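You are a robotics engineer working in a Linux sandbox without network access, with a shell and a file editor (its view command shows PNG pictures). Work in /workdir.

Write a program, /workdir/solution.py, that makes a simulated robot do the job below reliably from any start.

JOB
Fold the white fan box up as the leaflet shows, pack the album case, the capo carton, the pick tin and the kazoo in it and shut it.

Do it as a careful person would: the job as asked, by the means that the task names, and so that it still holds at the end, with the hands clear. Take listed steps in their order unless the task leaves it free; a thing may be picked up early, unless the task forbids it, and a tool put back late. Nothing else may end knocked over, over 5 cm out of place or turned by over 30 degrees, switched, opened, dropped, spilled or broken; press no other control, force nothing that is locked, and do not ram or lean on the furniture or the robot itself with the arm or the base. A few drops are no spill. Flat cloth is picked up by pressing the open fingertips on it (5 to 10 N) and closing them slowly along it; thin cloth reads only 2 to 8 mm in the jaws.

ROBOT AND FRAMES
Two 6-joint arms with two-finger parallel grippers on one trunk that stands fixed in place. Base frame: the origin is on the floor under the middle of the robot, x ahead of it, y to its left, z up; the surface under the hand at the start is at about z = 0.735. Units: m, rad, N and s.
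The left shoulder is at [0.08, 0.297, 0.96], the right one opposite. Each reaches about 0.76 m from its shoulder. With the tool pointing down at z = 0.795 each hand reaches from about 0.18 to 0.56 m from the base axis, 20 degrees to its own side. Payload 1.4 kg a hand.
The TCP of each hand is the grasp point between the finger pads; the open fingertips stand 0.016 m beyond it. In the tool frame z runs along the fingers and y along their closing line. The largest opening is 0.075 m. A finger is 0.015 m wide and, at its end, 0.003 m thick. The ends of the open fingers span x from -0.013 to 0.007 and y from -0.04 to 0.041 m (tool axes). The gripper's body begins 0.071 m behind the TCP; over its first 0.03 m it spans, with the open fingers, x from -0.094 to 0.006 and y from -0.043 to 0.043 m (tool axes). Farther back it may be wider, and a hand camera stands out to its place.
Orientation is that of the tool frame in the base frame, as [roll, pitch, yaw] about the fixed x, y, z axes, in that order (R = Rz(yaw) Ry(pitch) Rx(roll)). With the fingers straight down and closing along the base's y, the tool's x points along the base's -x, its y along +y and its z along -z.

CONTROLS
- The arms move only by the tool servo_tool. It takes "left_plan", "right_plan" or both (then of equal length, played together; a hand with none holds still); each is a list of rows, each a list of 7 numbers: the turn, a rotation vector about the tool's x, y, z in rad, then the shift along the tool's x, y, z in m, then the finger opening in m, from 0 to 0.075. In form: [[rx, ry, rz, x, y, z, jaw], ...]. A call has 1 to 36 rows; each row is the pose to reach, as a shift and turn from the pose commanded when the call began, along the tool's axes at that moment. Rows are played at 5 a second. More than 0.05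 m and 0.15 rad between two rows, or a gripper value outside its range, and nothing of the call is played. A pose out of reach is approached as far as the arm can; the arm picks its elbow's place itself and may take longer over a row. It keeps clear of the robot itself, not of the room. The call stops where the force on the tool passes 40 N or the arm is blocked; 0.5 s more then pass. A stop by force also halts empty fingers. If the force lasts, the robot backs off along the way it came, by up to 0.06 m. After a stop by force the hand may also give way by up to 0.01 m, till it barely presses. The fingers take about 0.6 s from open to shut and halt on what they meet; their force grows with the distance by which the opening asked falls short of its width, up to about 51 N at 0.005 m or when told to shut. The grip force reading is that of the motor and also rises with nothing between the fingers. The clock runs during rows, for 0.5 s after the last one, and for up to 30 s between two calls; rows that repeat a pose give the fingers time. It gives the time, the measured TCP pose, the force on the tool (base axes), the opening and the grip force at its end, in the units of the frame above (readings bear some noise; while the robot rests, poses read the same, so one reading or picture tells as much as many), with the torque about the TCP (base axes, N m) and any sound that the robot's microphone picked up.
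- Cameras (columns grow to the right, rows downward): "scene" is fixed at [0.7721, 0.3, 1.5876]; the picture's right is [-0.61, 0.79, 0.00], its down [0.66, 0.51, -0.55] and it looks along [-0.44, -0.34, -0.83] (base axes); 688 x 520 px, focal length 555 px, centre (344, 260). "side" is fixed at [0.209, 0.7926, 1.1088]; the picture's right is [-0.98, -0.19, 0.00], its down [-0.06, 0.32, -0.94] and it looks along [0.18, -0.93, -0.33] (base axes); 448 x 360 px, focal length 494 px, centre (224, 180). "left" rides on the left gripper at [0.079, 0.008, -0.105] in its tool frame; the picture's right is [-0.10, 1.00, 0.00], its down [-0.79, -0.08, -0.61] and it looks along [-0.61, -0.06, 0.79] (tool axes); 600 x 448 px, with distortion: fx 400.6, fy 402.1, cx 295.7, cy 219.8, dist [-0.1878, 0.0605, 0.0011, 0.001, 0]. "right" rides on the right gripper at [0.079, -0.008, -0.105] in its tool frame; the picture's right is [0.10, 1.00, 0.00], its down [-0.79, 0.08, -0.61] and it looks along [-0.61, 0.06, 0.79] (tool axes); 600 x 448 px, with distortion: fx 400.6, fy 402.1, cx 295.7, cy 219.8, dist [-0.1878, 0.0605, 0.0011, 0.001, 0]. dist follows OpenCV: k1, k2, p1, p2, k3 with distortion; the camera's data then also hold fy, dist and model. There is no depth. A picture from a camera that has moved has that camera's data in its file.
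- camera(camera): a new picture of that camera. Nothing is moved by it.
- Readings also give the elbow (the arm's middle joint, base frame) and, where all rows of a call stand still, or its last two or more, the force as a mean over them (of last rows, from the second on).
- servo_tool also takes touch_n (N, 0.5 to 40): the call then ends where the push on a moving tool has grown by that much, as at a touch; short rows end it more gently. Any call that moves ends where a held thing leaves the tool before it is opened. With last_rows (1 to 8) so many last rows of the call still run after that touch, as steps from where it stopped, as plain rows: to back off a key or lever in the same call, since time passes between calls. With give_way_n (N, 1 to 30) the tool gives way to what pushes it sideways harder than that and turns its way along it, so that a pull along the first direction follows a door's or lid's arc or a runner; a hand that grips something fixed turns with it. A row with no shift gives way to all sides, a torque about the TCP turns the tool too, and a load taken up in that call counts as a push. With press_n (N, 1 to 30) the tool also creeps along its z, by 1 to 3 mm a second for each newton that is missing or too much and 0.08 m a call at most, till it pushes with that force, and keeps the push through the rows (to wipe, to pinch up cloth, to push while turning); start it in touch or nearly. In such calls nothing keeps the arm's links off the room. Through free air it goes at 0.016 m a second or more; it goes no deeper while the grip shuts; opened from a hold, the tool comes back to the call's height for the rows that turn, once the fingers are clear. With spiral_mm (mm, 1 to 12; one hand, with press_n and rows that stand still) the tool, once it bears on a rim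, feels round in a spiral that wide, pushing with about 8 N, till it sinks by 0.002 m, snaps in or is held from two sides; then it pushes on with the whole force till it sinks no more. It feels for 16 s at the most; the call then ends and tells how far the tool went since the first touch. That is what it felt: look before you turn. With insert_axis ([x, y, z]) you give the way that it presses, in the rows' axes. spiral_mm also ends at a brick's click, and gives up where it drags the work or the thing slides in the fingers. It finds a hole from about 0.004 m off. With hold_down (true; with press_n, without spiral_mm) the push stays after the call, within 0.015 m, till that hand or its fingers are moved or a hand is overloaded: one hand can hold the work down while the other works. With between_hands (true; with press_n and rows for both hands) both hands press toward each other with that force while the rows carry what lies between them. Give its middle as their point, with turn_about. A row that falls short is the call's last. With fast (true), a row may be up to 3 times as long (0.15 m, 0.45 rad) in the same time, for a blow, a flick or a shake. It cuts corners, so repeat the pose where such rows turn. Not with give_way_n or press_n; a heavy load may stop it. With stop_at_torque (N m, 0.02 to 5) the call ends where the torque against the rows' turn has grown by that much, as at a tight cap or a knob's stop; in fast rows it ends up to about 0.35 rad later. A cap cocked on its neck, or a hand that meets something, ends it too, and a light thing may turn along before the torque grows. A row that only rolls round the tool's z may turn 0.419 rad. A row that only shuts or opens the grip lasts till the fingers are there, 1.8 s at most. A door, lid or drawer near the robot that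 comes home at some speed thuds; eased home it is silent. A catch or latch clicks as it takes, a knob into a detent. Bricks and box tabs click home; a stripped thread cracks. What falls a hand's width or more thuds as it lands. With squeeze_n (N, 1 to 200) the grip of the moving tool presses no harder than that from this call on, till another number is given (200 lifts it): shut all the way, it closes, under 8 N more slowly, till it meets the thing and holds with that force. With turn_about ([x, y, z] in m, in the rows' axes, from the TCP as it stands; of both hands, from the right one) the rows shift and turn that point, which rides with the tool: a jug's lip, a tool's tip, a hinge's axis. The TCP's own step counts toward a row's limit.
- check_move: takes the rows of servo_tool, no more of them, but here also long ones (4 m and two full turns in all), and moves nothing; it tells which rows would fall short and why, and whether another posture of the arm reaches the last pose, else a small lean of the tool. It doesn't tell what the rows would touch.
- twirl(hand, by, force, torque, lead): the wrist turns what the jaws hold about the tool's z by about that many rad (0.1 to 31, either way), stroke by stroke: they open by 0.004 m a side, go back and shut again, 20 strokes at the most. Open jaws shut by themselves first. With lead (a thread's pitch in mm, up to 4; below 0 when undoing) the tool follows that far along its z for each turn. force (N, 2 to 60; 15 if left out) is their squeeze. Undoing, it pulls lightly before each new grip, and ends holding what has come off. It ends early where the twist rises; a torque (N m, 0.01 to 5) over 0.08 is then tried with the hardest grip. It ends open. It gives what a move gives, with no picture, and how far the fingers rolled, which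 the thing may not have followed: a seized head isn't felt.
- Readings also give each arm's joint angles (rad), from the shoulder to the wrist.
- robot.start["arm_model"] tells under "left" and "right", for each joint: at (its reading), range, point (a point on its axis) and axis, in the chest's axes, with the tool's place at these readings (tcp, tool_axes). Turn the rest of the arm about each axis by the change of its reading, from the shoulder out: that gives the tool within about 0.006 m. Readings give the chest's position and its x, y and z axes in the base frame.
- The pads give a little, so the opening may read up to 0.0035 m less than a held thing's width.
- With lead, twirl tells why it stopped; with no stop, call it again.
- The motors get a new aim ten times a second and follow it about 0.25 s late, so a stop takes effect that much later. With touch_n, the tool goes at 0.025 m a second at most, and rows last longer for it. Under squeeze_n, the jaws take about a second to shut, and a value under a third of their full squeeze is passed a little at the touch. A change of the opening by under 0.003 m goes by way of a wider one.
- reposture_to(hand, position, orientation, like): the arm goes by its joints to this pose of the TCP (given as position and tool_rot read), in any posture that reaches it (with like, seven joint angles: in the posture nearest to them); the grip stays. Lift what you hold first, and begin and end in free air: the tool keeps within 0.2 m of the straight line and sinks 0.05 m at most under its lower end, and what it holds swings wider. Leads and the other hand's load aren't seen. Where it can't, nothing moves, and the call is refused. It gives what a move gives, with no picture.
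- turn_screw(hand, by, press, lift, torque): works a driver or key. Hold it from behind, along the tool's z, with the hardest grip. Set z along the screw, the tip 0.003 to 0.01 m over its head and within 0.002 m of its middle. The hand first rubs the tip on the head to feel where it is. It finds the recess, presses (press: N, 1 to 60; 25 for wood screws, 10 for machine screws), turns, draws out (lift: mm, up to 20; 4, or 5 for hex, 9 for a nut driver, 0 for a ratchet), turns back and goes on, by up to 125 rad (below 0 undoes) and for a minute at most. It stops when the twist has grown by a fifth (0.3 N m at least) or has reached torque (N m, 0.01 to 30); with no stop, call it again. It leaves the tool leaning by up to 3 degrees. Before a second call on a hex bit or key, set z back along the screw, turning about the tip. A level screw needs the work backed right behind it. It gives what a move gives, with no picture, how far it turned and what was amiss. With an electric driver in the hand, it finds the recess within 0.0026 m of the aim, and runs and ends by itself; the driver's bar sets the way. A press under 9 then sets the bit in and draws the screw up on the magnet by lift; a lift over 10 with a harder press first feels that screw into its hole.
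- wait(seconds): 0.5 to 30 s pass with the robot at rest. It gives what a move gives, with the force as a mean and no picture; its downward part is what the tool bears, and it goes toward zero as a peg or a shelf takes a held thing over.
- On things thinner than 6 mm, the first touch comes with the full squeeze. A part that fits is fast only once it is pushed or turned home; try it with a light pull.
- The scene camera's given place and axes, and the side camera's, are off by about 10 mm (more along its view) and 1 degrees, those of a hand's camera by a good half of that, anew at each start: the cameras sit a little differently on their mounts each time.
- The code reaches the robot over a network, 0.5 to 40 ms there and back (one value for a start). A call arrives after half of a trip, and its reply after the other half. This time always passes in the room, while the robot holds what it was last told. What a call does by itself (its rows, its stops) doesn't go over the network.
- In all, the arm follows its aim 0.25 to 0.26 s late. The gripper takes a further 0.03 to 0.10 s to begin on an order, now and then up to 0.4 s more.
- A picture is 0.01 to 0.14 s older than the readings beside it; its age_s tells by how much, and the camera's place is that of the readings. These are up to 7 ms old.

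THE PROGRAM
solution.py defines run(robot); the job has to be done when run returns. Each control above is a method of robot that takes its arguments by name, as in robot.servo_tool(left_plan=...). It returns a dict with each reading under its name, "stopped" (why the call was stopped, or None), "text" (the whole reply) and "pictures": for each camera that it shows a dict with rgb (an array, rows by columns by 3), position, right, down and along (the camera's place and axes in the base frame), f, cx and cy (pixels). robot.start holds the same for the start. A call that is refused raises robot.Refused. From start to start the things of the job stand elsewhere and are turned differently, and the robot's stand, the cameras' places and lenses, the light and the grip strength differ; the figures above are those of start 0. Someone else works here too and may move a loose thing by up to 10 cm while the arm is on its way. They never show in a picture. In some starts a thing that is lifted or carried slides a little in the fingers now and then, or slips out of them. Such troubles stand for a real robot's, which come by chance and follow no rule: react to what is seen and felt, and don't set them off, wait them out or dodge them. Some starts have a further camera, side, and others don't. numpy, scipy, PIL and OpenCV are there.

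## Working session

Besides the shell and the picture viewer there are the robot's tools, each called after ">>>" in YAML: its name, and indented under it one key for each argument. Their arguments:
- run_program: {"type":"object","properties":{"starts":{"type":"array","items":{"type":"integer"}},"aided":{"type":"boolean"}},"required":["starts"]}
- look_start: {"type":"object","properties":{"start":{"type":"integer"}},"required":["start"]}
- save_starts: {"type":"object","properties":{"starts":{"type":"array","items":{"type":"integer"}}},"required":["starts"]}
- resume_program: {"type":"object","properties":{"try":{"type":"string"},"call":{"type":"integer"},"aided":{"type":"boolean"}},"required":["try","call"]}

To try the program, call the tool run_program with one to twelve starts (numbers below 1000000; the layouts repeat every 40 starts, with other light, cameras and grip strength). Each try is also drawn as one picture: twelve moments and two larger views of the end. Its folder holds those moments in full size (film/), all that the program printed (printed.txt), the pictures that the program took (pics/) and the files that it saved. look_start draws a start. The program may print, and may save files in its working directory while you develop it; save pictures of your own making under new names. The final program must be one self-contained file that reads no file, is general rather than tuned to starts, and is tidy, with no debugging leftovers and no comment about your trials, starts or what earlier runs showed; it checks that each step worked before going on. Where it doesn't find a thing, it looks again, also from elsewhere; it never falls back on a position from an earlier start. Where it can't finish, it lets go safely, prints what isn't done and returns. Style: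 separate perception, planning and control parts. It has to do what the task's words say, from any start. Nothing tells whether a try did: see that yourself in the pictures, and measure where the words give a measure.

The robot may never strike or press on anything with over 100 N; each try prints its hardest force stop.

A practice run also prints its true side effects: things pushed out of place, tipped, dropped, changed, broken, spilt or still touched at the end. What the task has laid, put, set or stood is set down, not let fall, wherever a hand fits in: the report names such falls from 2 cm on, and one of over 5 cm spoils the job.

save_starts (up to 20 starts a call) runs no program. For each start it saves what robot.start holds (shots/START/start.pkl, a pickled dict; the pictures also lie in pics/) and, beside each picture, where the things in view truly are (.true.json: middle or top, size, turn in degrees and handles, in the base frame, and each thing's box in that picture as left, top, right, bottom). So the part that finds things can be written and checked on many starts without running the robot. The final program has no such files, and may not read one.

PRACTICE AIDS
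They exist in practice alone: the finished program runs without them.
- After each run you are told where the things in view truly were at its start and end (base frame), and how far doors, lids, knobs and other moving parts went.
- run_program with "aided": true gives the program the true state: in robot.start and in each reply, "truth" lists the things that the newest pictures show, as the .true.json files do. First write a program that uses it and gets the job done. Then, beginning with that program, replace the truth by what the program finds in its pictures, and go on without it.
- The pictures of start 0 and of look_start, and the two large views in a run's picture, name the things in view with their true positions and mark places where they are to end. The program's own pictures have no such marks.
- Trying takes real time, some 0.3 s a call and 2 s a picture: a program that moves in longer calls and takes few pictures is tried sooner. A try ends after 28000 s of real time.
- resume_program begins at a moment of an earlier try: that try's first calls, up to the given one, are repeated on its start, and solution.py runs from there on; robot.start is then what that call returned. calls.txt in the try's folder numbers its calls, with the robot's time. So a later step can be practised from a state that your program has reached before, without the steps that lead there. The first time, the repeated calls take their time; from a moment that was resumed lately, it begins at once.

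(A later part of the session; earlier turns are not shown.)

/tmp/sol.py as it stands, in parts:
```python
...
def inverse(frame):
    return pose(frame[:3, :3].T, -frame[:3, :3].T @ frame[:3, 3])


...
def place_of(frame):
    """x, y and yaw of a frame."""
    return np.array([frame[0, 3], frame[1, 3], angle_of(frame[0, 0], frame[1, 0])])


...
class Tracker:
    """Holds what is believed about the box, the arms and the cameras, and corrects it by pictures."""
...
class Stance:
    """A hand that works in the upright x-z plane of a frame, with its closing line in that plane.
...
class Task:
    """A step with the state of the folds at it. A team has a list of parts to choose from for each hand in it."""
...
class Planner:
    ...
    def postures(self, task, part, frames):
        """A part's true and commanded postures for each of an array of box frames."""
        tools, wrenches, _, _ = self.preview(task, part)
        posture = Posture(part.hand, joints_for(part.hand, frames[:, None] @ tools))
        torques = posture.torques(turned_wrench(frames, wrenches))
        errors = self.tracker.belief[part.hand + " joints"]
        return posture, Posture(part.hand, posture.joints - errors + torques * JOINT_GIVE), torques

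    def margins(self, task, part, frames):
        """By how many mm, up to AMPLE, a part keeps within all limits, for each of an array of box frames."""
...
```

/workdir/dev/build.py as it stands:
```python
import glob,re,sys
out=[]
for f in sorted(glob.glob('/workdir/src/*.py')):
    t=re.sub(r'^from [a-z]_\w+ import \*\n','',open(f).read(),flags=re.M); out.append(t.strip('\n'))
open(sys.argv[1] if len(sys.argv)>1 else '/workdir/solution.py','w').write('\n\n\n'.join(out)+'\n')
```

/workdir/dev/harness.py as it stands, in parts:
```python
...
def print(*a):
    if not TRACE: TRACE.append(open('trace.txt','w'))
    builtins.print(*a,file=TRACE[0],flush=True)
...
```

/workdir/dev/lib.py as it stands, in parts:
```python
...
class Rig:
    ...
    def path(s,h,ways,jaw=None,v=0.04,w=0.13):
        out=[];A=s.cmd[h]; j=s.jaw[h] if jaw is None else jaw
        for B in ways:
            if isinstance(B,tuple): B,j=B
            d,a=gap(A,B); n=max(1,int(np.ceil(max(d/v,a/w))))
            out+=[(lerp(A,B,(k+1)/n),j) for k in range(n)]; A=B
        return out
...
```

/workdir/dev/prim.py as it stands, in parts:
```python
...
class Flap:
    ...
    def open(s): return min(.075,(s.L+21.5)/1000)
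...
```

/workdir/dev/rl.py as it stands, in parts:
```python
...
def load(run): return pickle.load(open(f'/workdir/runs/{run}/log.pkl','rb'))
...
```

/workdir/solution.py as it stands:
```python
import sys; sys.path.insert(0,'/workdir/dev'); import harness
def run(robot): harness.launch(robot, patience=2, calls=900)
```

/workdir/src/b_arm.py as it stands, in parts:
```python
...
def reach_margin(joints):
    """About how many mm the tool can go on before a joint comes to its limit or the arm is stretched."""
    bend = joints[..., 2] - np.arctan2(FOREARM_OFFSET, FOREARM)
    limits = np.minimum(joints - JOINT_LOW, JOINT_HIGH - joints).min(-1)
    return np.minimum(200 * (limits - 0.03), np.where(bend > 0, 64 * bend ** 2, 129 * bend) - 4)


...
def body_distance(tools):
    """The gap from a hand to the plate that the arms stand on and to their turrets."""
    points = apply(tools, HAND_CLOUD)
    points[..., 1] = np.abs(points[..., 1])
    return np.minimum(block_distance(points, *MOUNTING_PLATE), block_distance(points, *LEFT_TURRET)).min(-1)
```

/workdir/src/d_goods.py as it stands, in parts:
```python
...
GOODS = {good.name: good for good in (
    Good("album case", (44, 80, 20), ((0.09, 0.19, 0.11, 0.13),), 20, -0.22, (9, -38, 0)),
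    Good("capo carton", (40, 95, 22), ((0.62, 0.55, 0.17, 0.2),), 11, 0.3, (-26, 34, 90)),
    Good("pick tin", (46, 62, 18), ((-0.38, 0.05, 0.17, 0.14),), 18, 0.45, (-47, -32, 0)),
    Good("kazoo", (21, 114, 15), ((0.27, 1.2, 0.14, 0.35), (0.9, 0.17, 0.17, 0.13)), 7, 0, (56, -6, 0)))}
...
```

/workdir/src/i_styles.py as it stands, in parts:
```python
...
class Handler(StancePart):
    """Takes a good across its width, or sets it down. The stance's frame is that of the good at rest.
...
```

```bash
cd /workdir && python dev/build.py /tmp/sol.py
for s in 1 3 5 6 13; do echo "== $s"; sed -n '/^album case/,$p' runs/097_start$s/trace.txt | grep -E "inbox|@|l\(f" | cut -c1-110 | awk '/^contents/{print; exit} {print}'; done
```

```text
== 1
album case @352 t906
   l(f-1 l22 t0) l(f-1 l22 t6)
 [366] l albu 0.88 e[-5 -9 -5] inbox[  7 -35  13  -1] tilt0
capo carton @366 t936
   l(f-1 l15 t0) l(f-1 l15 t0)
 [378] l capo 0.95 e[ 12 -14  -2] inbox[-31  35  14 -90] tilt0
pick tin @378 t960
   l(f-1 l15 t0) l(f-1 l15 t0)
 [390] l pick 0.76 e[ -4 -10  -2] inbox[-49 -33  12  -2] tilt0
kazoo @390 t988
   l(f-1 l15 t0) l(f-1 l15 t18)
   l(f-1 l15 t6) l(f-1 l15 t18)
 [404] l kazo 0.69 e[ -3 -19   0] inbox[53 -3 15 -2] tilt0
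contents @404 t1016
== 3
album case @366 t948
   l(f-1 l29 t0) l(f-1 l29 t6)
 [380] l albu 0.89 e[-5 -7 -8] inbox[  8 -37  13  -1] tilt0
capo carton @380 t982
   l(f-1 l15 t0) l(f-1 l15 t0)
 [392] l capo 0.95 e[ 8 -4 -2] inbox[-31  34  14 -91] tilt0
pick tin @392 t1009
   l(f-1 l22 t0) l(f-1 l22 t0)
 [404] l pick 0.82 e[-8 -8 -2] inbox[-46 -36  12   1] tilt0
kazoo @404 t1039
   l(f-1 l29 t0) l(f-1 l29 t6)
 [416] l kazo 0.74 e[ -5 -28  -1] inbox[55  2 15 -1] tilt0
contents @416 t1066
== 5
album case @335 t859
   l(f-1 l29 t0) l(f-1 l29 t0)
 [349] l albu 0.84 e[ 4  6 -4] inbox[  8 -31  13   1] tilt0
capo carton @349 t891
   l(f-1 l15 t0) l(f-1 l15 t0)
 [361] l capo 0.96 e[10  7  0] inbox[-32  32  14 -91] tilt0
pick tin @361 t916
   l(f-1 l22 t0) l(f-1 l22 t0)
 [373] l pick 0.79 e[1 2 1] inbox[-46 -32  12   0] tilt0
kazoo @373 t946
   l(f1 l29 t0) l(f-1 l29 t0)
 [385] l kazo 0.70 e[  2 -10   1] inbox[52  8 15 -3] tilt0
contents @385 t971
== 6
album case @392 t1004
   l(f-1 l22 t0) l(f-1 l22 t0)
   l(f-1 l22 t0) l(f-1 l22 t0)
   l(f-1 l22 t0) l(f-1 l22 t0)
 [414] l albu 0.45 e[-1 -3 -7] inbox[ 10 -36  13  -2] tilt0
capo carton @414 t1056
   l(f-1 l15 t0) l(f1 l15 t0)
 [426] l capo 0.71 e[-12   0  -2] inbox[-24  34  14 -90] tilt0
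pick tin @426 t1082
   l(f-1 l22 t0) l(f-1 l22 t0)
 [438] l pick 0.73 e[-5 -4 -6] inbox[-48 -32  12  -1] tilt0
kazoo @438 t1109
   l(f1 l22 t-6) l(f-1 l22 t0)
 [450] l kazo 0.72 e[ -1 -17   0] inbox[56 -6 15 -4] tilt0
contents @450 t1135
== 13
album case @383 t975
   l(f1 l29 t0) l(f-1 l29 t0)
 [397] l albu 0.87 e[-1 -2 -9] inbox[  8 -35  13   0] tilt0
capo carton @397 t1008
   l(f-1 l15 t0) l(f-1 l15 t0)
 [409] l capo 0.94 e[12  1 -1] inbox[-35  31  14 -89] tilt0
pick tin @409 t1036
   l(f-1 l22 t0) l(f-1 l22 t0)
 [421] l pick 0.82 e[-1 -3  0] inbox[-45 -29  12   0] tilt0
kazoo @421 t1067
   l(f1 l29 t0) l(f-1 l29 t0)
 [433] l kazo 0.76 e[ -1 -24  -1] inbox[55 -1 15  1] tilt0
contents @433 t1094
```

```bash
cd /workdir && cat dev/x_held.py dev/lc.py; python dev/lc.py runs/097_start19 376 387 | cut -c1-220; python dev/lc.py runs/097_start2 427 451 | cut -c1-220; ls runs/097_start19/pics | tail -22 | head -12
```

```text
import sys,pickle,glob; sys.path[:0]=['/workdir/src','/workdir/dev']; sys.dont_write_bytecode=True
from o_job import *
run=glob.glob(f'/workdir/runs/{sys.argv[1]}*')[0]; L=pickle.load(open(run+'/log.pkl','rb'))['looks']
ims=[]
for n in sys.argv[2:]:
    l=[l for l in L if l['n']==int(n)][0]; cam,(pic,rd)=l['views'][0]; ims.append(cv2.resize(cv2.imdecode(pic['rgb'],1),(450,336)))
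while len(ims)%3: ims.append(ims[0]*0)
cv2.imwrite('/workdir/dev/v/a.png',np.vstack([np.hstack(ims[i:i+3]) for i in range(0,len(ims),3)])[...,::-1])
"""lc.py run from to : calls with truth; fingertip (reading-corrected, no flex) in the true box frame"""
import sys,pickle; sys.path[:0]=['/workdir/src','/workdir/dev']
from o_job import *
from harness import SH
np.set_printoptions(precision=0,suppress=True,linewidth=220)
L=pickle.load(open(f'/workdir/runs/{sys.argv[1]}/log.pkl','rb')); last={}; lp={}
for c in L['calls']:
    tb,tf=c['truth']; r=c['r']; ch={n:a for n,a in tf.items() if abs(a-last.get(n,0))>1.5}; last.update(ch)
    if not int(sys.argv[2])<=c['n']<=int(sys.argv[3]) or c['name']=='camera': continue
    b=first_belief(); b.mean[:]=c['belief']; s=''
    for h in HANDS:
        t=true_posture(b,h,joints_for(h,tool_reading(r,h))).tool; tip=apply(inverse(c['box'])@t,TIP_Z*Z); aim=apply(inverse(c['box'])@c['aim'][h],TIP_Z*Z)
        k=(tuple(aim.round()),round(r[h+'_width'],3),tuple((tip/3).round()))
        if k!=lp.get(h): s+=f" {h[0].upper()} tip{tip} aim{aim} F{np.array(r[h+'_contact_force'])@c['box'][:3,:3]} w{r[h+'_width']*1e3:.1f} g{r[h+'_grip_force']:.0f}"
        lp[h]=k
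    print(c['n'],''.join(c['at']),'t%.0f'%r['time'],s,'|',tb,'e',(place_of(c['box'])-tb).round(1) if tb is not None else '',' '.join(f'{SH[n]}={a:.0f}' for n,a in ch.items()),r.get('stopped') or '')
430_left.json
430_left.png
433_right.json
433_right.png
435_scene.json
435_scene.png
436_left.json
436_left.png
437_right.json
437_right.png
440_left.json
440_left.pngTraceback (most recent call last):
  File "/workdir/dev/lc.py", line 6, in <module>
    L=pickle.load(open(f'/workdir/runs/{sys.argv[1]}/log.pkl','rb')); last={}; lp={}
                  ~~~~^^^^^^^^^^^^^^^^^^^^^^^^^^^^^^^^^^^^^^^^^^^^^
FileNotFoundError: [Errno 2] No such file or directory: '/workdir/runs/runs/097_start19/log.pkl'
Traceback (most recent call last):
  File "/workdir/dev/lc.py", line 6, in <module>
    L=pickle.load(open(f'/workdir/runs/{sys.argv[1]}/log.pkl','rb')); last={}; lp={}
                  ~~~~^^^^^^^^^^^^^^^^^^^^^^^^^^^^^^^^^^^^^^^^^^^^^
FileNotFoundError: [Errno 2] No such file or directory: '/workdir/runs/runs/097_start2/log.pkl'
```

```bash
cd /workdir && python dev/lc.py 097_start19 376 387 | cut -c1-150; python dev/lc.py 097_start2 427 451 | cut -c1-150; python - <<'E'
import pickle,cv2,numpy as np
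ims=[]
for r,ns in(('097_start19',(379,383,387)),('097_start2',(430,432,434,440,442,444))):
    L=pickle.load(open(f'runs/{r}/log.pkl','rb'))['looks']
    print([ (l['n'],l.get('good','')[:1]) for l in L if l['n']>=ns[0]-4])
    for n in ns:
        l=min(L,key=lambda l:abs(l['n']-n)); cam,(pic,rd)=l['views'][0]; ims.append(cv2.resize(cv2.imdecode(pic['rgb'],1),(450,336))); print(l['n'],l['th']['album case'])
cv2.imwrite('/workdir/dev/v/a.png',np.vstack([np.hstack(ims[i:i+3]) for i in range(0,len(ims),3)])[...,::-1])
E
```

```text
376 get_over:87 t962  L tip[272. 232. 114.] aim[272. 231. 117.] F[-3.  1.  0.] w46.8 g0 R tip[-150. -237.  248.] aim[-148. -240.  249.] F[ 0. -0. -0.]
378 get_over:92 t965  L tip[273. 182.  55.] aim[276. 183.  59.] F[-2.  2.  1.] w46.8 g0 | [ 394. -130.    8.] e [-8. -3. -1.]  
380 take_good:102 t967  L tip[278. 162.  18.] aim[280. 162.  17.] F[-3.  3.  4.] w46.8 g0 | [ 394. -130.    8.] e [-8. -3. -1.]  
381 take_good:105 t970  L tip[280. 161.  17.] aim[280. 162.  17.] F[-2.  1.  2.] w24.0 g16 | [ 394. -130.    8.] e [-8. -3. -1.]  
382 carry_good:111 t976  L tip[ 53. -12.  74.] aim[ 56. -11.  78.] F[-1.  2. -0.] w22.0 g19 | [ 394. -130.    8.] e [-8. -3. -1.]  
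384 carry_good:111 t978  L tip[ 52. -11.  38.] aim[ 56. -11.  43.] F[ 1. -0.  0.] w22.0 g19 | [ 394. -130.    8.] e [-9. -2. -0.]  
385 carry_good:111 t980  L tip[62. -9. 15.] aim[ 60. -12.   7.] F[-1.  1.  5.] w22.0 g18 | [ 394. -130.    8.] e [-9. -2. -0.]  
386 set_down:129 t984  L tip[ 52.  59. 118.] aim[ 53.  58. 117.] F[ 1. -2.  0.] w28.0 g0 | [ 395. -130.    8.] e [-10.  -2.  -0.]  
427 views_of_goods:34 t1069  L tip[ 99. 288. 168.] aim[100. 288. 170.] F[-3.  1. -1.] w74.9 g0 R tip[-204. -243.  248.] aim[-202. -244.  249.] F[ 1. -
429 get_over:87 t1075  L tip[237. 307. 111.] aim[237. 308. 112.] F[-2. -0.  0.] w70.0 g0 | [380. -93.  19.] e [ 2. -1.  0.]  
431 get_over:92 t1077  L tip[226. 275.  52.] aim[228. 274.  54.] F[-0.  1. -0.] w70.0 g0 | [380. -93.  19.] e [ 2. -1.  0.]  
433 get_over:96 t1078  L tip[242. 317. 113.] aim[242. 317. 112.] F[ 0. -0. -1.] w70.0 g0 | [380. -93.  19.] e [ 2. -1.  0.]  
434 get_over:87 t1080  L tip[226. 339. 111.] aim[227. 340. 112.] F[ 1. -1. -0.] w70.0 g0 | [380. -93.  19.] e [ 2. -1.  0.]  
436 get_over:92 t1082  L tip[212. 300.  52.] aim[214. 300.  54.] F[ 0. -0.  1.] w70.0 g0 | [380. -93.  19.] e [ 2. -1.  0.]  
438 take_good:102 t1084  L tip[208. 286.  23.] aim[209. 282.  12.] F[0. 1. 9.] w70.0 g0 | [380. -93.  19.] e [ 2. -1.  0.]  
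439 insist:30 t1088  L tip[216. 308. 107.] aim[216. 309. 107.] F[ 1. -0. -1.] w74.9 g0 | [380. -93.  19.] e [ 2. -1.  0.]  
443 get_over:87 t1090  L tip[227. 340. 109.] aim[229. 340. 112.] F[-2. -1. -1.] w70.0 g0 R tip[-203. -242.  248.] aim[-201. -243.  249.] F[ 1. -1. -0.
445 get_over:92 t1093  L tip[212. 294.  52.] aim[214. 294.  54.] F[-0. -0.  1.] w70.0 g0 | [380. -93.  19.] e [ 2. -0.  0.]  
447 take_good:102 t1095  L tip[210. 281.  25.] aim[212. 276.  12.] F[ 1.  2. 10.] w70.0 g0 | [380. -93.  19.] e [ 2. -0.  0.]  
448 insist:30 t1099  L tip[218. 304. 109.] aim[218. 304. 109.] F[-1. -0. -1.] w74.9 g0 | [380. -93.  19.] e [ 2. -0.  0.]  
[(375, ''), (375, 'p'), (377, 'k'), (379, 'k'), (383, ''), (387, ''), (387, 'k'), (389, 'a'), (389, 'c'), (389, 'p'), (389, 'k'), (390, 'p'), (393, 'p'), (397, ''), (400, 'a'), (400, 'c'), (400, 'p'), (400, 'k'), (401, 'p'), (404, 'p'), (408, '')]
379 {'name': 'album case', 'centre': [0.416, -0.168, 0.748], 'size': [0.08, 0.044, 0.02], 'yaw': -84.0, 'tilt': 0, 'foot_top_z': [0.738, 0.758]}
383 {'name': 'album case', 'centre': [0.416, -0.168, 0.748], 'size': [0.08, 0.044, 0.02], 'yaw': -84.0, 'tilt': 0, 'foot_top_z': [0.738, 0.758]}
387 {'name': 'album case', 'centre': [0.432, -0.165, 0.76], 'size': [0.08, 0.044, 0.02], 'yaw': -80.0, 'tilt': 90, 'foot_top_z': [0.738, 0.782]}
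[(426, ''), (428, 'a'), (428, 'c'), (428, 'p'), (428, 'k'), (430, 'a'), (432, 'a'), (435, 'a'), (437, 'a'), (442, ''), (444, 'a'), (446, 'a'), (451, '')]
430 {'name': 'album case', 'centre': [0.506, 0.22, 0.754], 'size': [0.08, 0.044, 0.02], 'yaw': -91.0, 'tilt': 0, 'foot_top_z': [0.744, 0.764]}
432 {'name': 'album case', 'centre': [0.484, 0.24, 0.754], 'size': [0.08, 0.044, 0.02], 'yaw': -93.0, 'tilt': 0, 'foot_top_z': [0.744, 0.764]}
435 {'name': 'album case', 'centre': [0.484, 0.24, 0.754], 'size': [0.08, 0.044, 0.02], 'yaw': -93.0, 'tilt': 0, 'foot_top_z': [0.744, 0.764]}
442 {'name': 'album case', 'centre': [0.484, 0.24, 0.754], 'size': [0.08, 0.044, 0.02], 'yaw': -93.0, 'tilt': 0, 'foot_top_z': [0.744, 0.764]}
442 {'name': 'album case', 'centre': [0.484, 0.24, 0.754], 'size': [0.08, 0.044, 0.02], 'yaw': -93.0, 'tilt': 0, 'foot_top_z': [0.744, 0.764]}
444 {'name': 'album case', 'centre': [0.484, 0.24, 0.754], 'size': [0.08, 0.044, 0.02], 'yaw': -93.0, 'tilt': 0, 'foot_top_z': [0.744, 0.764]}
```

View /workdir/dev/v/a.png

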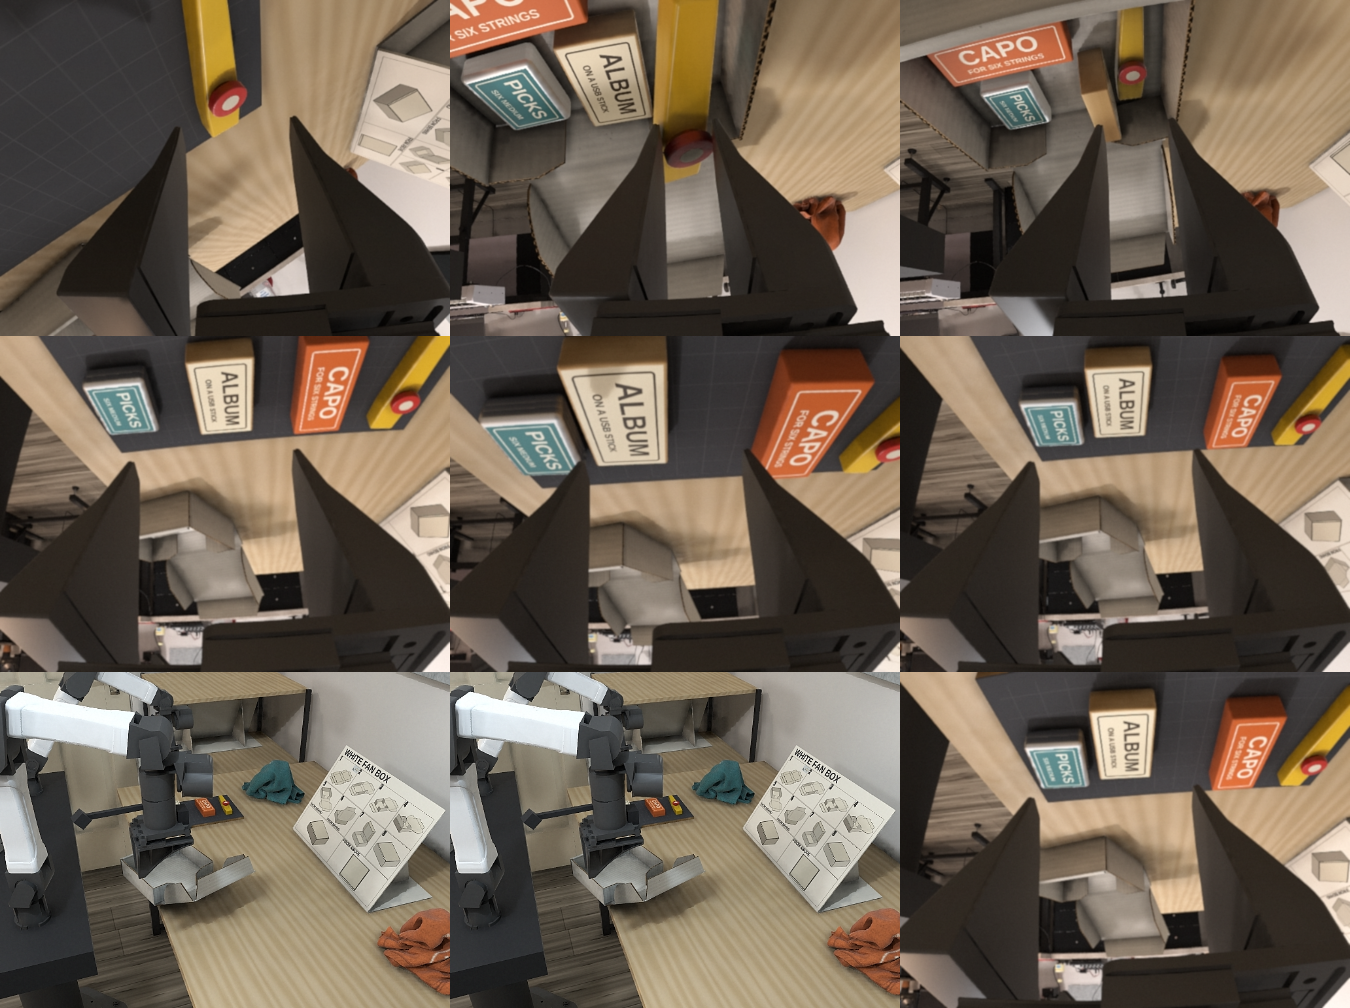

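```bash
cd /workdir && sed -n '/^class Stance/,$p' src/h_ways.py; grep -n "class StancePart" -A32 src/i_styles.py; grep -n "MOUNTING_PLATE\|^def finger_points\|^def hand_blocks\|^def body_distance" src/*.py; sed -n '/^def finger_points/,/^def arm_distance/p' src/b_arm.py; cat src/f_room.py | sed -n '/^class Room/,$p'
```

```text
class Stance:
    """A hand that works in the upright x-z plane of a frame, with its closing line in that plane.

    facing is the side, along the frame's y, to which the fingers widen; the camera is on the other one.
    lean points the fingers toward that side, out of the plane; a tilt points them toward x, within it.
    """
    hand: str
    frame: np.ndarray
    facing: int
    lean: float = 0.0

    def tip(self, offset=0.0):
        """The point of the fingertips that comes down first, this far from their middle toward x."""
        return np.array([np.interp(self.lean, [-3, 3], [-8, 6]), -self.facing * offset, TIP_Z])

    def way(self, x, z, tilt, contact, force=None, **options):
        axes = turn(Y, -tilt) @ turn(Z, 90 * self.facing) @ DOWN @ turn(Y, -self.lean)
        if force is not None:
            options["pushes"] = [self.push(*force, contact)]
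        return Way(self.frame @ placed(axes, contact, (x, 0, z)), **options)

    def push(self, x, z, contact):
        return self.frame[:3, :3] @ [x, 0, z], contact

    def locate(self, tool, contact):
        """x and z of a point of the tool."""
        return apply(inverse(self.frame) @ tool, contact)[::2]


def crease_frame(name, along, folds):
    """The frame on a panel's crease, with x into the unfolded panel, in the box frame. along is its u or v."""
    panel = PANELS[name]
    origin = np.where(np.equal(panel.outward, 0), along, panel.crease)
    parent = panel_frames(np.eye(4), folds).get(panel.parent, np.eye(4))
    return parent @ pose(turn(Z, angle_of(*panel.outward)), (*origin, 0))


def lengthwise(hand, u, lean):
    """A stance whose x is the box's v, with the camera toward the near side."""
    return Stance(hand, pose(turn(Z, 90), (u, 0, 0)), -1, lean)


def polar(radius, degrees):
    return radius * np.array([cos(degrees), sin(degrees)])
42:class StancePart(Part):
43-    def __init__(self, stance, cost=0.0):
44-        self.stance, self.hand, self.cost = stance, stance.hand, cost
45-        self.way, self.tip, self.push = stance.way, stance.tip, stance.push
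46-
47-
48-PANEL_REACH = {"far wall": 53.5, "near wall": 53.5, "far wing": 44.9, "near wing": 44.9, "flap": 44.2}
49-
50-
51-class Folder(StancePart):
52-    """Folds a panel with one hand: the inner finger presses beside the crease, the outer one works on the panel."""
53-
54-    def __init__(self, name, stance, cost=0.0):
55-        super().__init__(stance, cost)
56-        self.name, self.works, self.reach = name, (name,), PANEL_REACH[name]
57-        self.opening = min(WIDEST, self.reach + 24)
58-        self.footing = [apply(stance.frame, (-12, 0, 0))]
59-
60-    def moved(self, shift):
61-        """The same for a crease that was felt to lie farther out."""
62-        return type(self)(self.name, replace(self.stance, frame=self.stance.frame @ pose(position=shift * X)))
63-
64-    def inner(self, opening):
65-        return self.tip(-opening / 2)
66-
67-    def outer(self, opening):
68-        return self.tip(opening / 2)
69-
70-    def hover(self):
71-        return self.way(-11, 75, 0, self.inner(self.opening), jaw=self.opening, pushes=[])
72-
73-    def take_raised_edge(self, angle, press, pull):
74-        wide, opening = self.inner(self.opening), self.reach * cos(angle) + 5
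src/b_arm.py:28:MOUNTING_PLATE = ((-120, -456, 793), (175, 456, 858))
src/b_arm.py:112:def finger_points(opening, sign, heights=FINGER_SECTIONS[:, 0]):
src/b_arm.py:119:def hand_blocks(opening):
src/b_arm.py:146:def body_distance(tools):
src/b_arm.py:150:    return np.minimum(block_distance(points, *MOUNTING_PLATE), block_distance(points, *LEFT_TURRET)).min(-1)
src/e_vision.py:409:    pieces = [] if view.camera in HANDS else [corners(*MOUNTING_PLATE)]
src/j_planner.py:202:        return np.min([2 * self.room.clearance(points).min(1), block_distance(points, *MOUNTING_PLATE).min(1),
def finger_points(opening, sign, heights=FINGER_SECTIONS[:, 0]):
    """Corners of one finger, a blade that widens from its tip, in the tool frame."""
    backs, thicknesses = (np.interp(-heights, -FINGER_SECTIONS[:, 0], FINGER_SECTIONS[:, k]) for k in (1, 2))
    return np.array([(x, sign * (opening / 2 + y), z) for z, back, thickness in zip(heights, backs, thicknesses)
                     for x in (6, back) for y in (0, thickness)], float)


def hand_blocks(opening):
    """Blocks that hold a gripper from the roots of its fingers on, in the tool frame."""
    roots = ((-94, -opening / 2 - 27, -90), (-22, opening / 2 + 27, -54))
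    return [roots] + [(low, high) for link, low, high in ARM_BLOCKS if link == "tool"]


def block_points(low, high, spacing):
    """Points on the edges of a block."""
    points = grid(*(np.linspace(a, b, 2 + int((b - a) / spacing)) for a, b in zip(low, high)))
    return points[(np.isclose(points, low) | np.isclose(points, high)).sum(1) > 1]


BLOCK_POINTS = [block_points(low, high, 40) for _, low, high in ARM_BLOCKS]


def arm_distance(first, second):
class Room:
    """The table's near edge, the goods board and a map of the other things that stand on the table."""

    def __init__(self, belief, views, board):
        self.board = on_table(board)
        cells = grid(MAP_X, MAP_Y, [TABLE_Z]).reshape(len(MAP_X), len(MAP_Y), 3)
        blank = np.any([PANELS[name].covers(within(frame, cells)) for name, frame in
                        panel_frames(box_frame(belief), {}).items()], 0)
        known = grown(blank, 15) | (block_distance(within(self.board, cells), BOARD_LOW, BOARD_HIGH) < 35)
        beside_blank = grown(blank, 60) & ~known
        votes, steps, sights = np.zeros(blank.shape), np.zeros(len(MAP_X)), np.zeros(len(MAP_X))
        for view in views:
            colour = np.log(cv2.GaussianBlur(view.rgb.astype(np.float32), (0, 0), 1.2) + 8)
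            colour, seen = sampled(view, camera_pose(belief, view), colour, free_pixels(belief, view), cells)
            if min((seen & beside_blank).sum(), (seen & blank).sum()) < 50:
                continue
            warmth = colour[..., 0] - colour[..., 2]
            wood, card = np.median(warmth[seen & beside_blank]), np.median(warmth[seen & blank])
            seen &= ~known
            votes += np.where(np.abs((warmth - wood) / (wood - card) - 0.25) < 0.55, 1, -1) * seen
            across = seen[3:] & seen[:-3] & (MAP_Y < 400)
            steps[2:-1] += (np.clip(colour[3:, :, 0] - colour[:-3, :, 0], -0.3, 0.3) / 0.3 * across).sum(1)
            sights[2:-1] += across.sum(1)
        # The floor is darker than the table. Where that step doesn't show, the table counts only up to the board.
        board_end = board[0] + BOARD_LOW[0]
        steps = steps / (sights + 20) * (MAP_X < board_end - 20) * (MAP_X > board_end - 100)
        self.edge = MAP_X[steps.argmax()] if steps.max() > 0.25 else board_end - 30
        things = ((votes < 0) & (MAP_X > self.edge + 100)[:, None]).astype(np.uint8)
        things = cv2.morphologyEx(things, cv2.MORPH_CLOSE, np.ones((3, 3)))
        things = cv2.morphologyEx(things, cv2.MORPH_OPEN, np.ones((7, 7)))
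        self.distances = CELL * (cv2.distanceTransform(1 - things, cv2.DIST_L2, 3).clip(0, 99)
                                 - cv2.distanceTransform(things, cv2.DIST_L2, 3))

    def thing_distance(self, points):
        """How far points are from the other things, which are low or lean back."""
        rows = np.clip((points[..., 0] - MAP_X[0]) / CELL + 0.5, 0, len(MAP_X) - 1).astype(int)
        columns = np.clip((points[..., 1] - MAP_Y[0]) / CELL + 0.5, 0, len(MAP_Y) - 1).astype(int)
        return self.distances[rows, columns] + 0.3 * (points[..., 2] - TABLE_Z)

    def clearance(self, points):
        """How far points are from the board, its goods and the other things."""
        local = within(self.board, points)
        return np.minimum.reduce([self.thing_distance(points), block_distance(local, BOARD_LOW, BOARD_HIGH),
                                  block_distance(local, *GOODS_ZONE)])

    def ground(self, point):
        """The height of the board or the table under a point."""
        on_board = (np.abs(apply(inverse(self.board), point)[:2]) < BOARD_HIGH[:2]).all()
        return TABLE_Z + BOARD_HIGH[2] * on_board
```

```bash
cd /workdir && sed -n 10,40p src/b_arm.py; sed -n 140,150p src/b_arm.py; sed -n 15,41p src/i_styles.py; cat > dev/t_near.py <<'E'
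import sys,pickle; sys.path[:0]=['/workdir/src','/workdir/dev']; sys.dont_write_bytecode=True
from o_job import *
from harness import describe
np.set_printoptions(precision=0,suppress=True,linewidth=200)
st=pickle.load(open('/workdir/runs/097_start7/pick_tin.pkl','rb')); T=Tracker(); T.__dict__.update(st['tracker']); P=Planner(T); P.room=st['room']
g=GOODS['pick tin']; fr=st['extra']['goods']['pick tin']; print(place_of(fr),P.room.edge,np.degrees(T.belief['left joints']))
box=T.box
for lean in (15,29):
  for f in(-1,1):
    for tilt in (-18,-30,18,30):
        p=Handler(g,Stance('left',inverse(box)@fr,f,lean),tilt,26); t=Task('x',OPEN_BOX,[[[p]]]); po,co,tq=P.postures(t,p,box[None])
        print(lean,f,tilt,P.margins(t,p,box[None]),body_distance(po.tool),body_distance(co.tool),reach_margin(co.joints),(co.tool-po.tool)[0,-1,:3,3])
E
python dev/t_near.py
```

```text
SHOULDER, UPPER_ARM, FOREARM, FOREARM_OFFSET, WRIST = 20.0, 264.0, 245.0, 60.0, 73.7
TOOL_OFFSET = np.array([44.0, 0.0, 166.8])
JOINT_LOW = np.array([-2.583, -1.536, 0.035, -1.536, 0.035, -2.059])
JOINT_HIGH = np.array([3.019, 2.059, 3.054, 1.536, 3.107, 2.059])
WIDEST = 75.0
TIP_Z = 16.0
FINGER_SECTIONS = np.array([(16, -8, 3), (-11, -27, 7.6), (-37, -48, 19), (-55, -85, 24)])   # z, least x, thickness

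BORNE_MASSES = np.triu(np.ones((6, 6)))[:, 1:] * [1.3, 0.9, 0.45, 0.4, 0.55]  # kg of each link that each joint bears
JOINT_FLEX = np.radians([0.02, 0.02, 0.14, 0.14, 0.14, 0.14]) / 1000      # rad for each N mm that the readings miss
JOINT_GIVE = JOINT_FLEX + 1e-3 / np.array([80, 80, 80, 12, 12, 10])       # rad for each N mm in all

# Blocks that hold the arm's bodies: link, lower corner, upper corner.
ARM_BLOCKS = (
    ("tool", (-94, -50, -100), (6, 50, -71)), ("tool", (-78, -34, -145), (-10, 34, -100)),
    ("tool", (70, -22, -130), (100, 22, -100)), ("roll", (-30, -30, -30), (30, 30, 30)),
    ("wrist", (-75, -30, 40), (-30, 30, 105)), ("wrist", (-30, -35, -30), (30, 35, 40)),
    ("forearm", (-90, -33, 0), (-30, 33, 245)), ("upper arm", (-35, -40, -30), (35, 40, 300)))
MOUNTING_PLATE = ((-120, -456, 793), (175, 456, 858))
LEFT_TURRET = ((0, 238, 858), (100, 362, 1075))


class Posture:
    """An arm at given joint angles, or at each of an array of them: its links, its joints' places and their axes."""

    def __init__(self, hand, joints):
        self.hand, self.joints = hand, joints
        side = SIDE[hand]
        turret = poses_about(2, -side * joints[..., 0], ARM_BASE[hand])
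        upper_arm = turret @ poses_about(1, joints[..., 1], SHOULDER * X)
        forearm = upper_arm @ poses_about(1, joints[..., 2], UPPER_ARM * Z)
    return np.min(gaps, 0)


HAND_CLOUD = np.vstack([*BLOCK_POINTS[:3], grid([-4], (-40, 40), (TIP_Z, -30))])


def body_distance(tools):
    """The gap from a hand to the plate that the arms stand on and to their turrets."""
    points = apply(tools, HAND_CLOUD)
    points[..., 1] = np.abs(points[..., 1])
    return np.minimum(block_distance(points, *MOUNTING_PLATE), block_distance(points, *LEFT_TURRET)).min(-1)
    footing = ()     # points that need the table under them
    at_goods = False  # whether it may go among the goods on their board

    def hover(self):
        """Where the hand waits and looks before it begins."""
        raise NotImplementedError

    def preview(self):
        """The ways that stand for its whole path."""
        raise NotImplementedError


class Looker(Part):
    """Points the hand's camera at a spot, from a height of the fingertips."""

    def __init__(self, hand, spot, axes, height, cost=0.0):
        self.hand, self.cost = hand, cost
        sight, camera = axes @ [-0.61, 0, 0.79], axes @ [79, 0, -121]
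        self.tool = placed(axes, TIP_Z * Z, np.array([*spot, 0]) + sight * (height + camera[2]) / sight[2] - camera)

    def hover(self):
        return Way(self.tool, [], WIDEST)

    def preview(self):
        return [self.hover()]


[208. 176.  -3.] 110.0 [ 0.  1. -1.  5.  1.  2.]
15 -1 -18 [-14.] [[21. -4. 10.]] [[35.  9. 20.]] [[108. 135. 115.]] [ 14. -10.  -3.]
15 -1 -30 [-11.] [[41. -1. 15.]] [[50. 12. 30.]] [[ 66. 109. 156.]] [16. -9. -7.]
15 -1 18 [-42.] [[-17.  -6. -31.]] [[-12.  -4. -32.]] [[40. 41.  8.]] [  6. -11.   5.]
15 -1 30 [-42.] [[-21. -12. -32.]] [[-20. -10. -31.]] [[ 23.  18. -16.]] [  2. -11.   5.]
15 1 -18 [-17.] [[17. -3. 10.]] [[26.  8. 17.]] [[-17.   3.   3.]] [ 13. -10.  -4.]
15 1 -30 [-10.] [[38.  0. 15.]] [[43. 11. 30.]] [[ 9. 23. 22.]] [13. -9. -8.]
15 1 18 [-143.] [[-17.  -5. -31.]] [[-18.  -5. -30.]] [[-143.  -86.  -86.]] [  4. -12.   2.]
15 1 30 [-211.] [[-20. -12. -32.]] [[-23. -12. -28.]] [[-211. -135. -134.]] [  1. -12.   1.]
29 -1 -18 [-14.] [[19. -4. 10.]] [[33. 11. 21.]] [[ 95. 116.  96.]] [15. -7. -2.]
29 -1 -30 [-9.] [[38.  1. 13.]] [[46. 14. 28.]] [[ 64. 120. 138.]] [16. -6. -6.]
29 -1 18 [-23.] [[-15.  -7. -30.]] [[ -0.  -4. -32.]] [[ 32.  15. -24.]] [ 7. -7.  8.]
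29 -1 30 [-56.] [[-26. -13. -31.]] [[-18.  -9. -29.]] [[  2. -11. -57.]] [ 4. -8. 11.]
29 1 -18 [-50.] [[15. -3.  7.]] [[19.  6. 13.]] [[-50. -29. -29.]] [ 11. -13.  -7.]
29 1 -30 [-19.] [[34.  2. 13.]] [[35. 10. 29.]] [[-19.  -3.  -4.]] [ 12. -11. -10.]
29 1 18 [-182.] [[-15.  -6. -30.]] [[-20. -10. -27.]] [[-182. -140. -140.]] [  3. -14.  -3.]
29 1 30 [-204.] [[-18. -13. -31.]] [[-25. -17. -31.]] [[-204. -194. -194.]] [  0. -13.  -4.]
```

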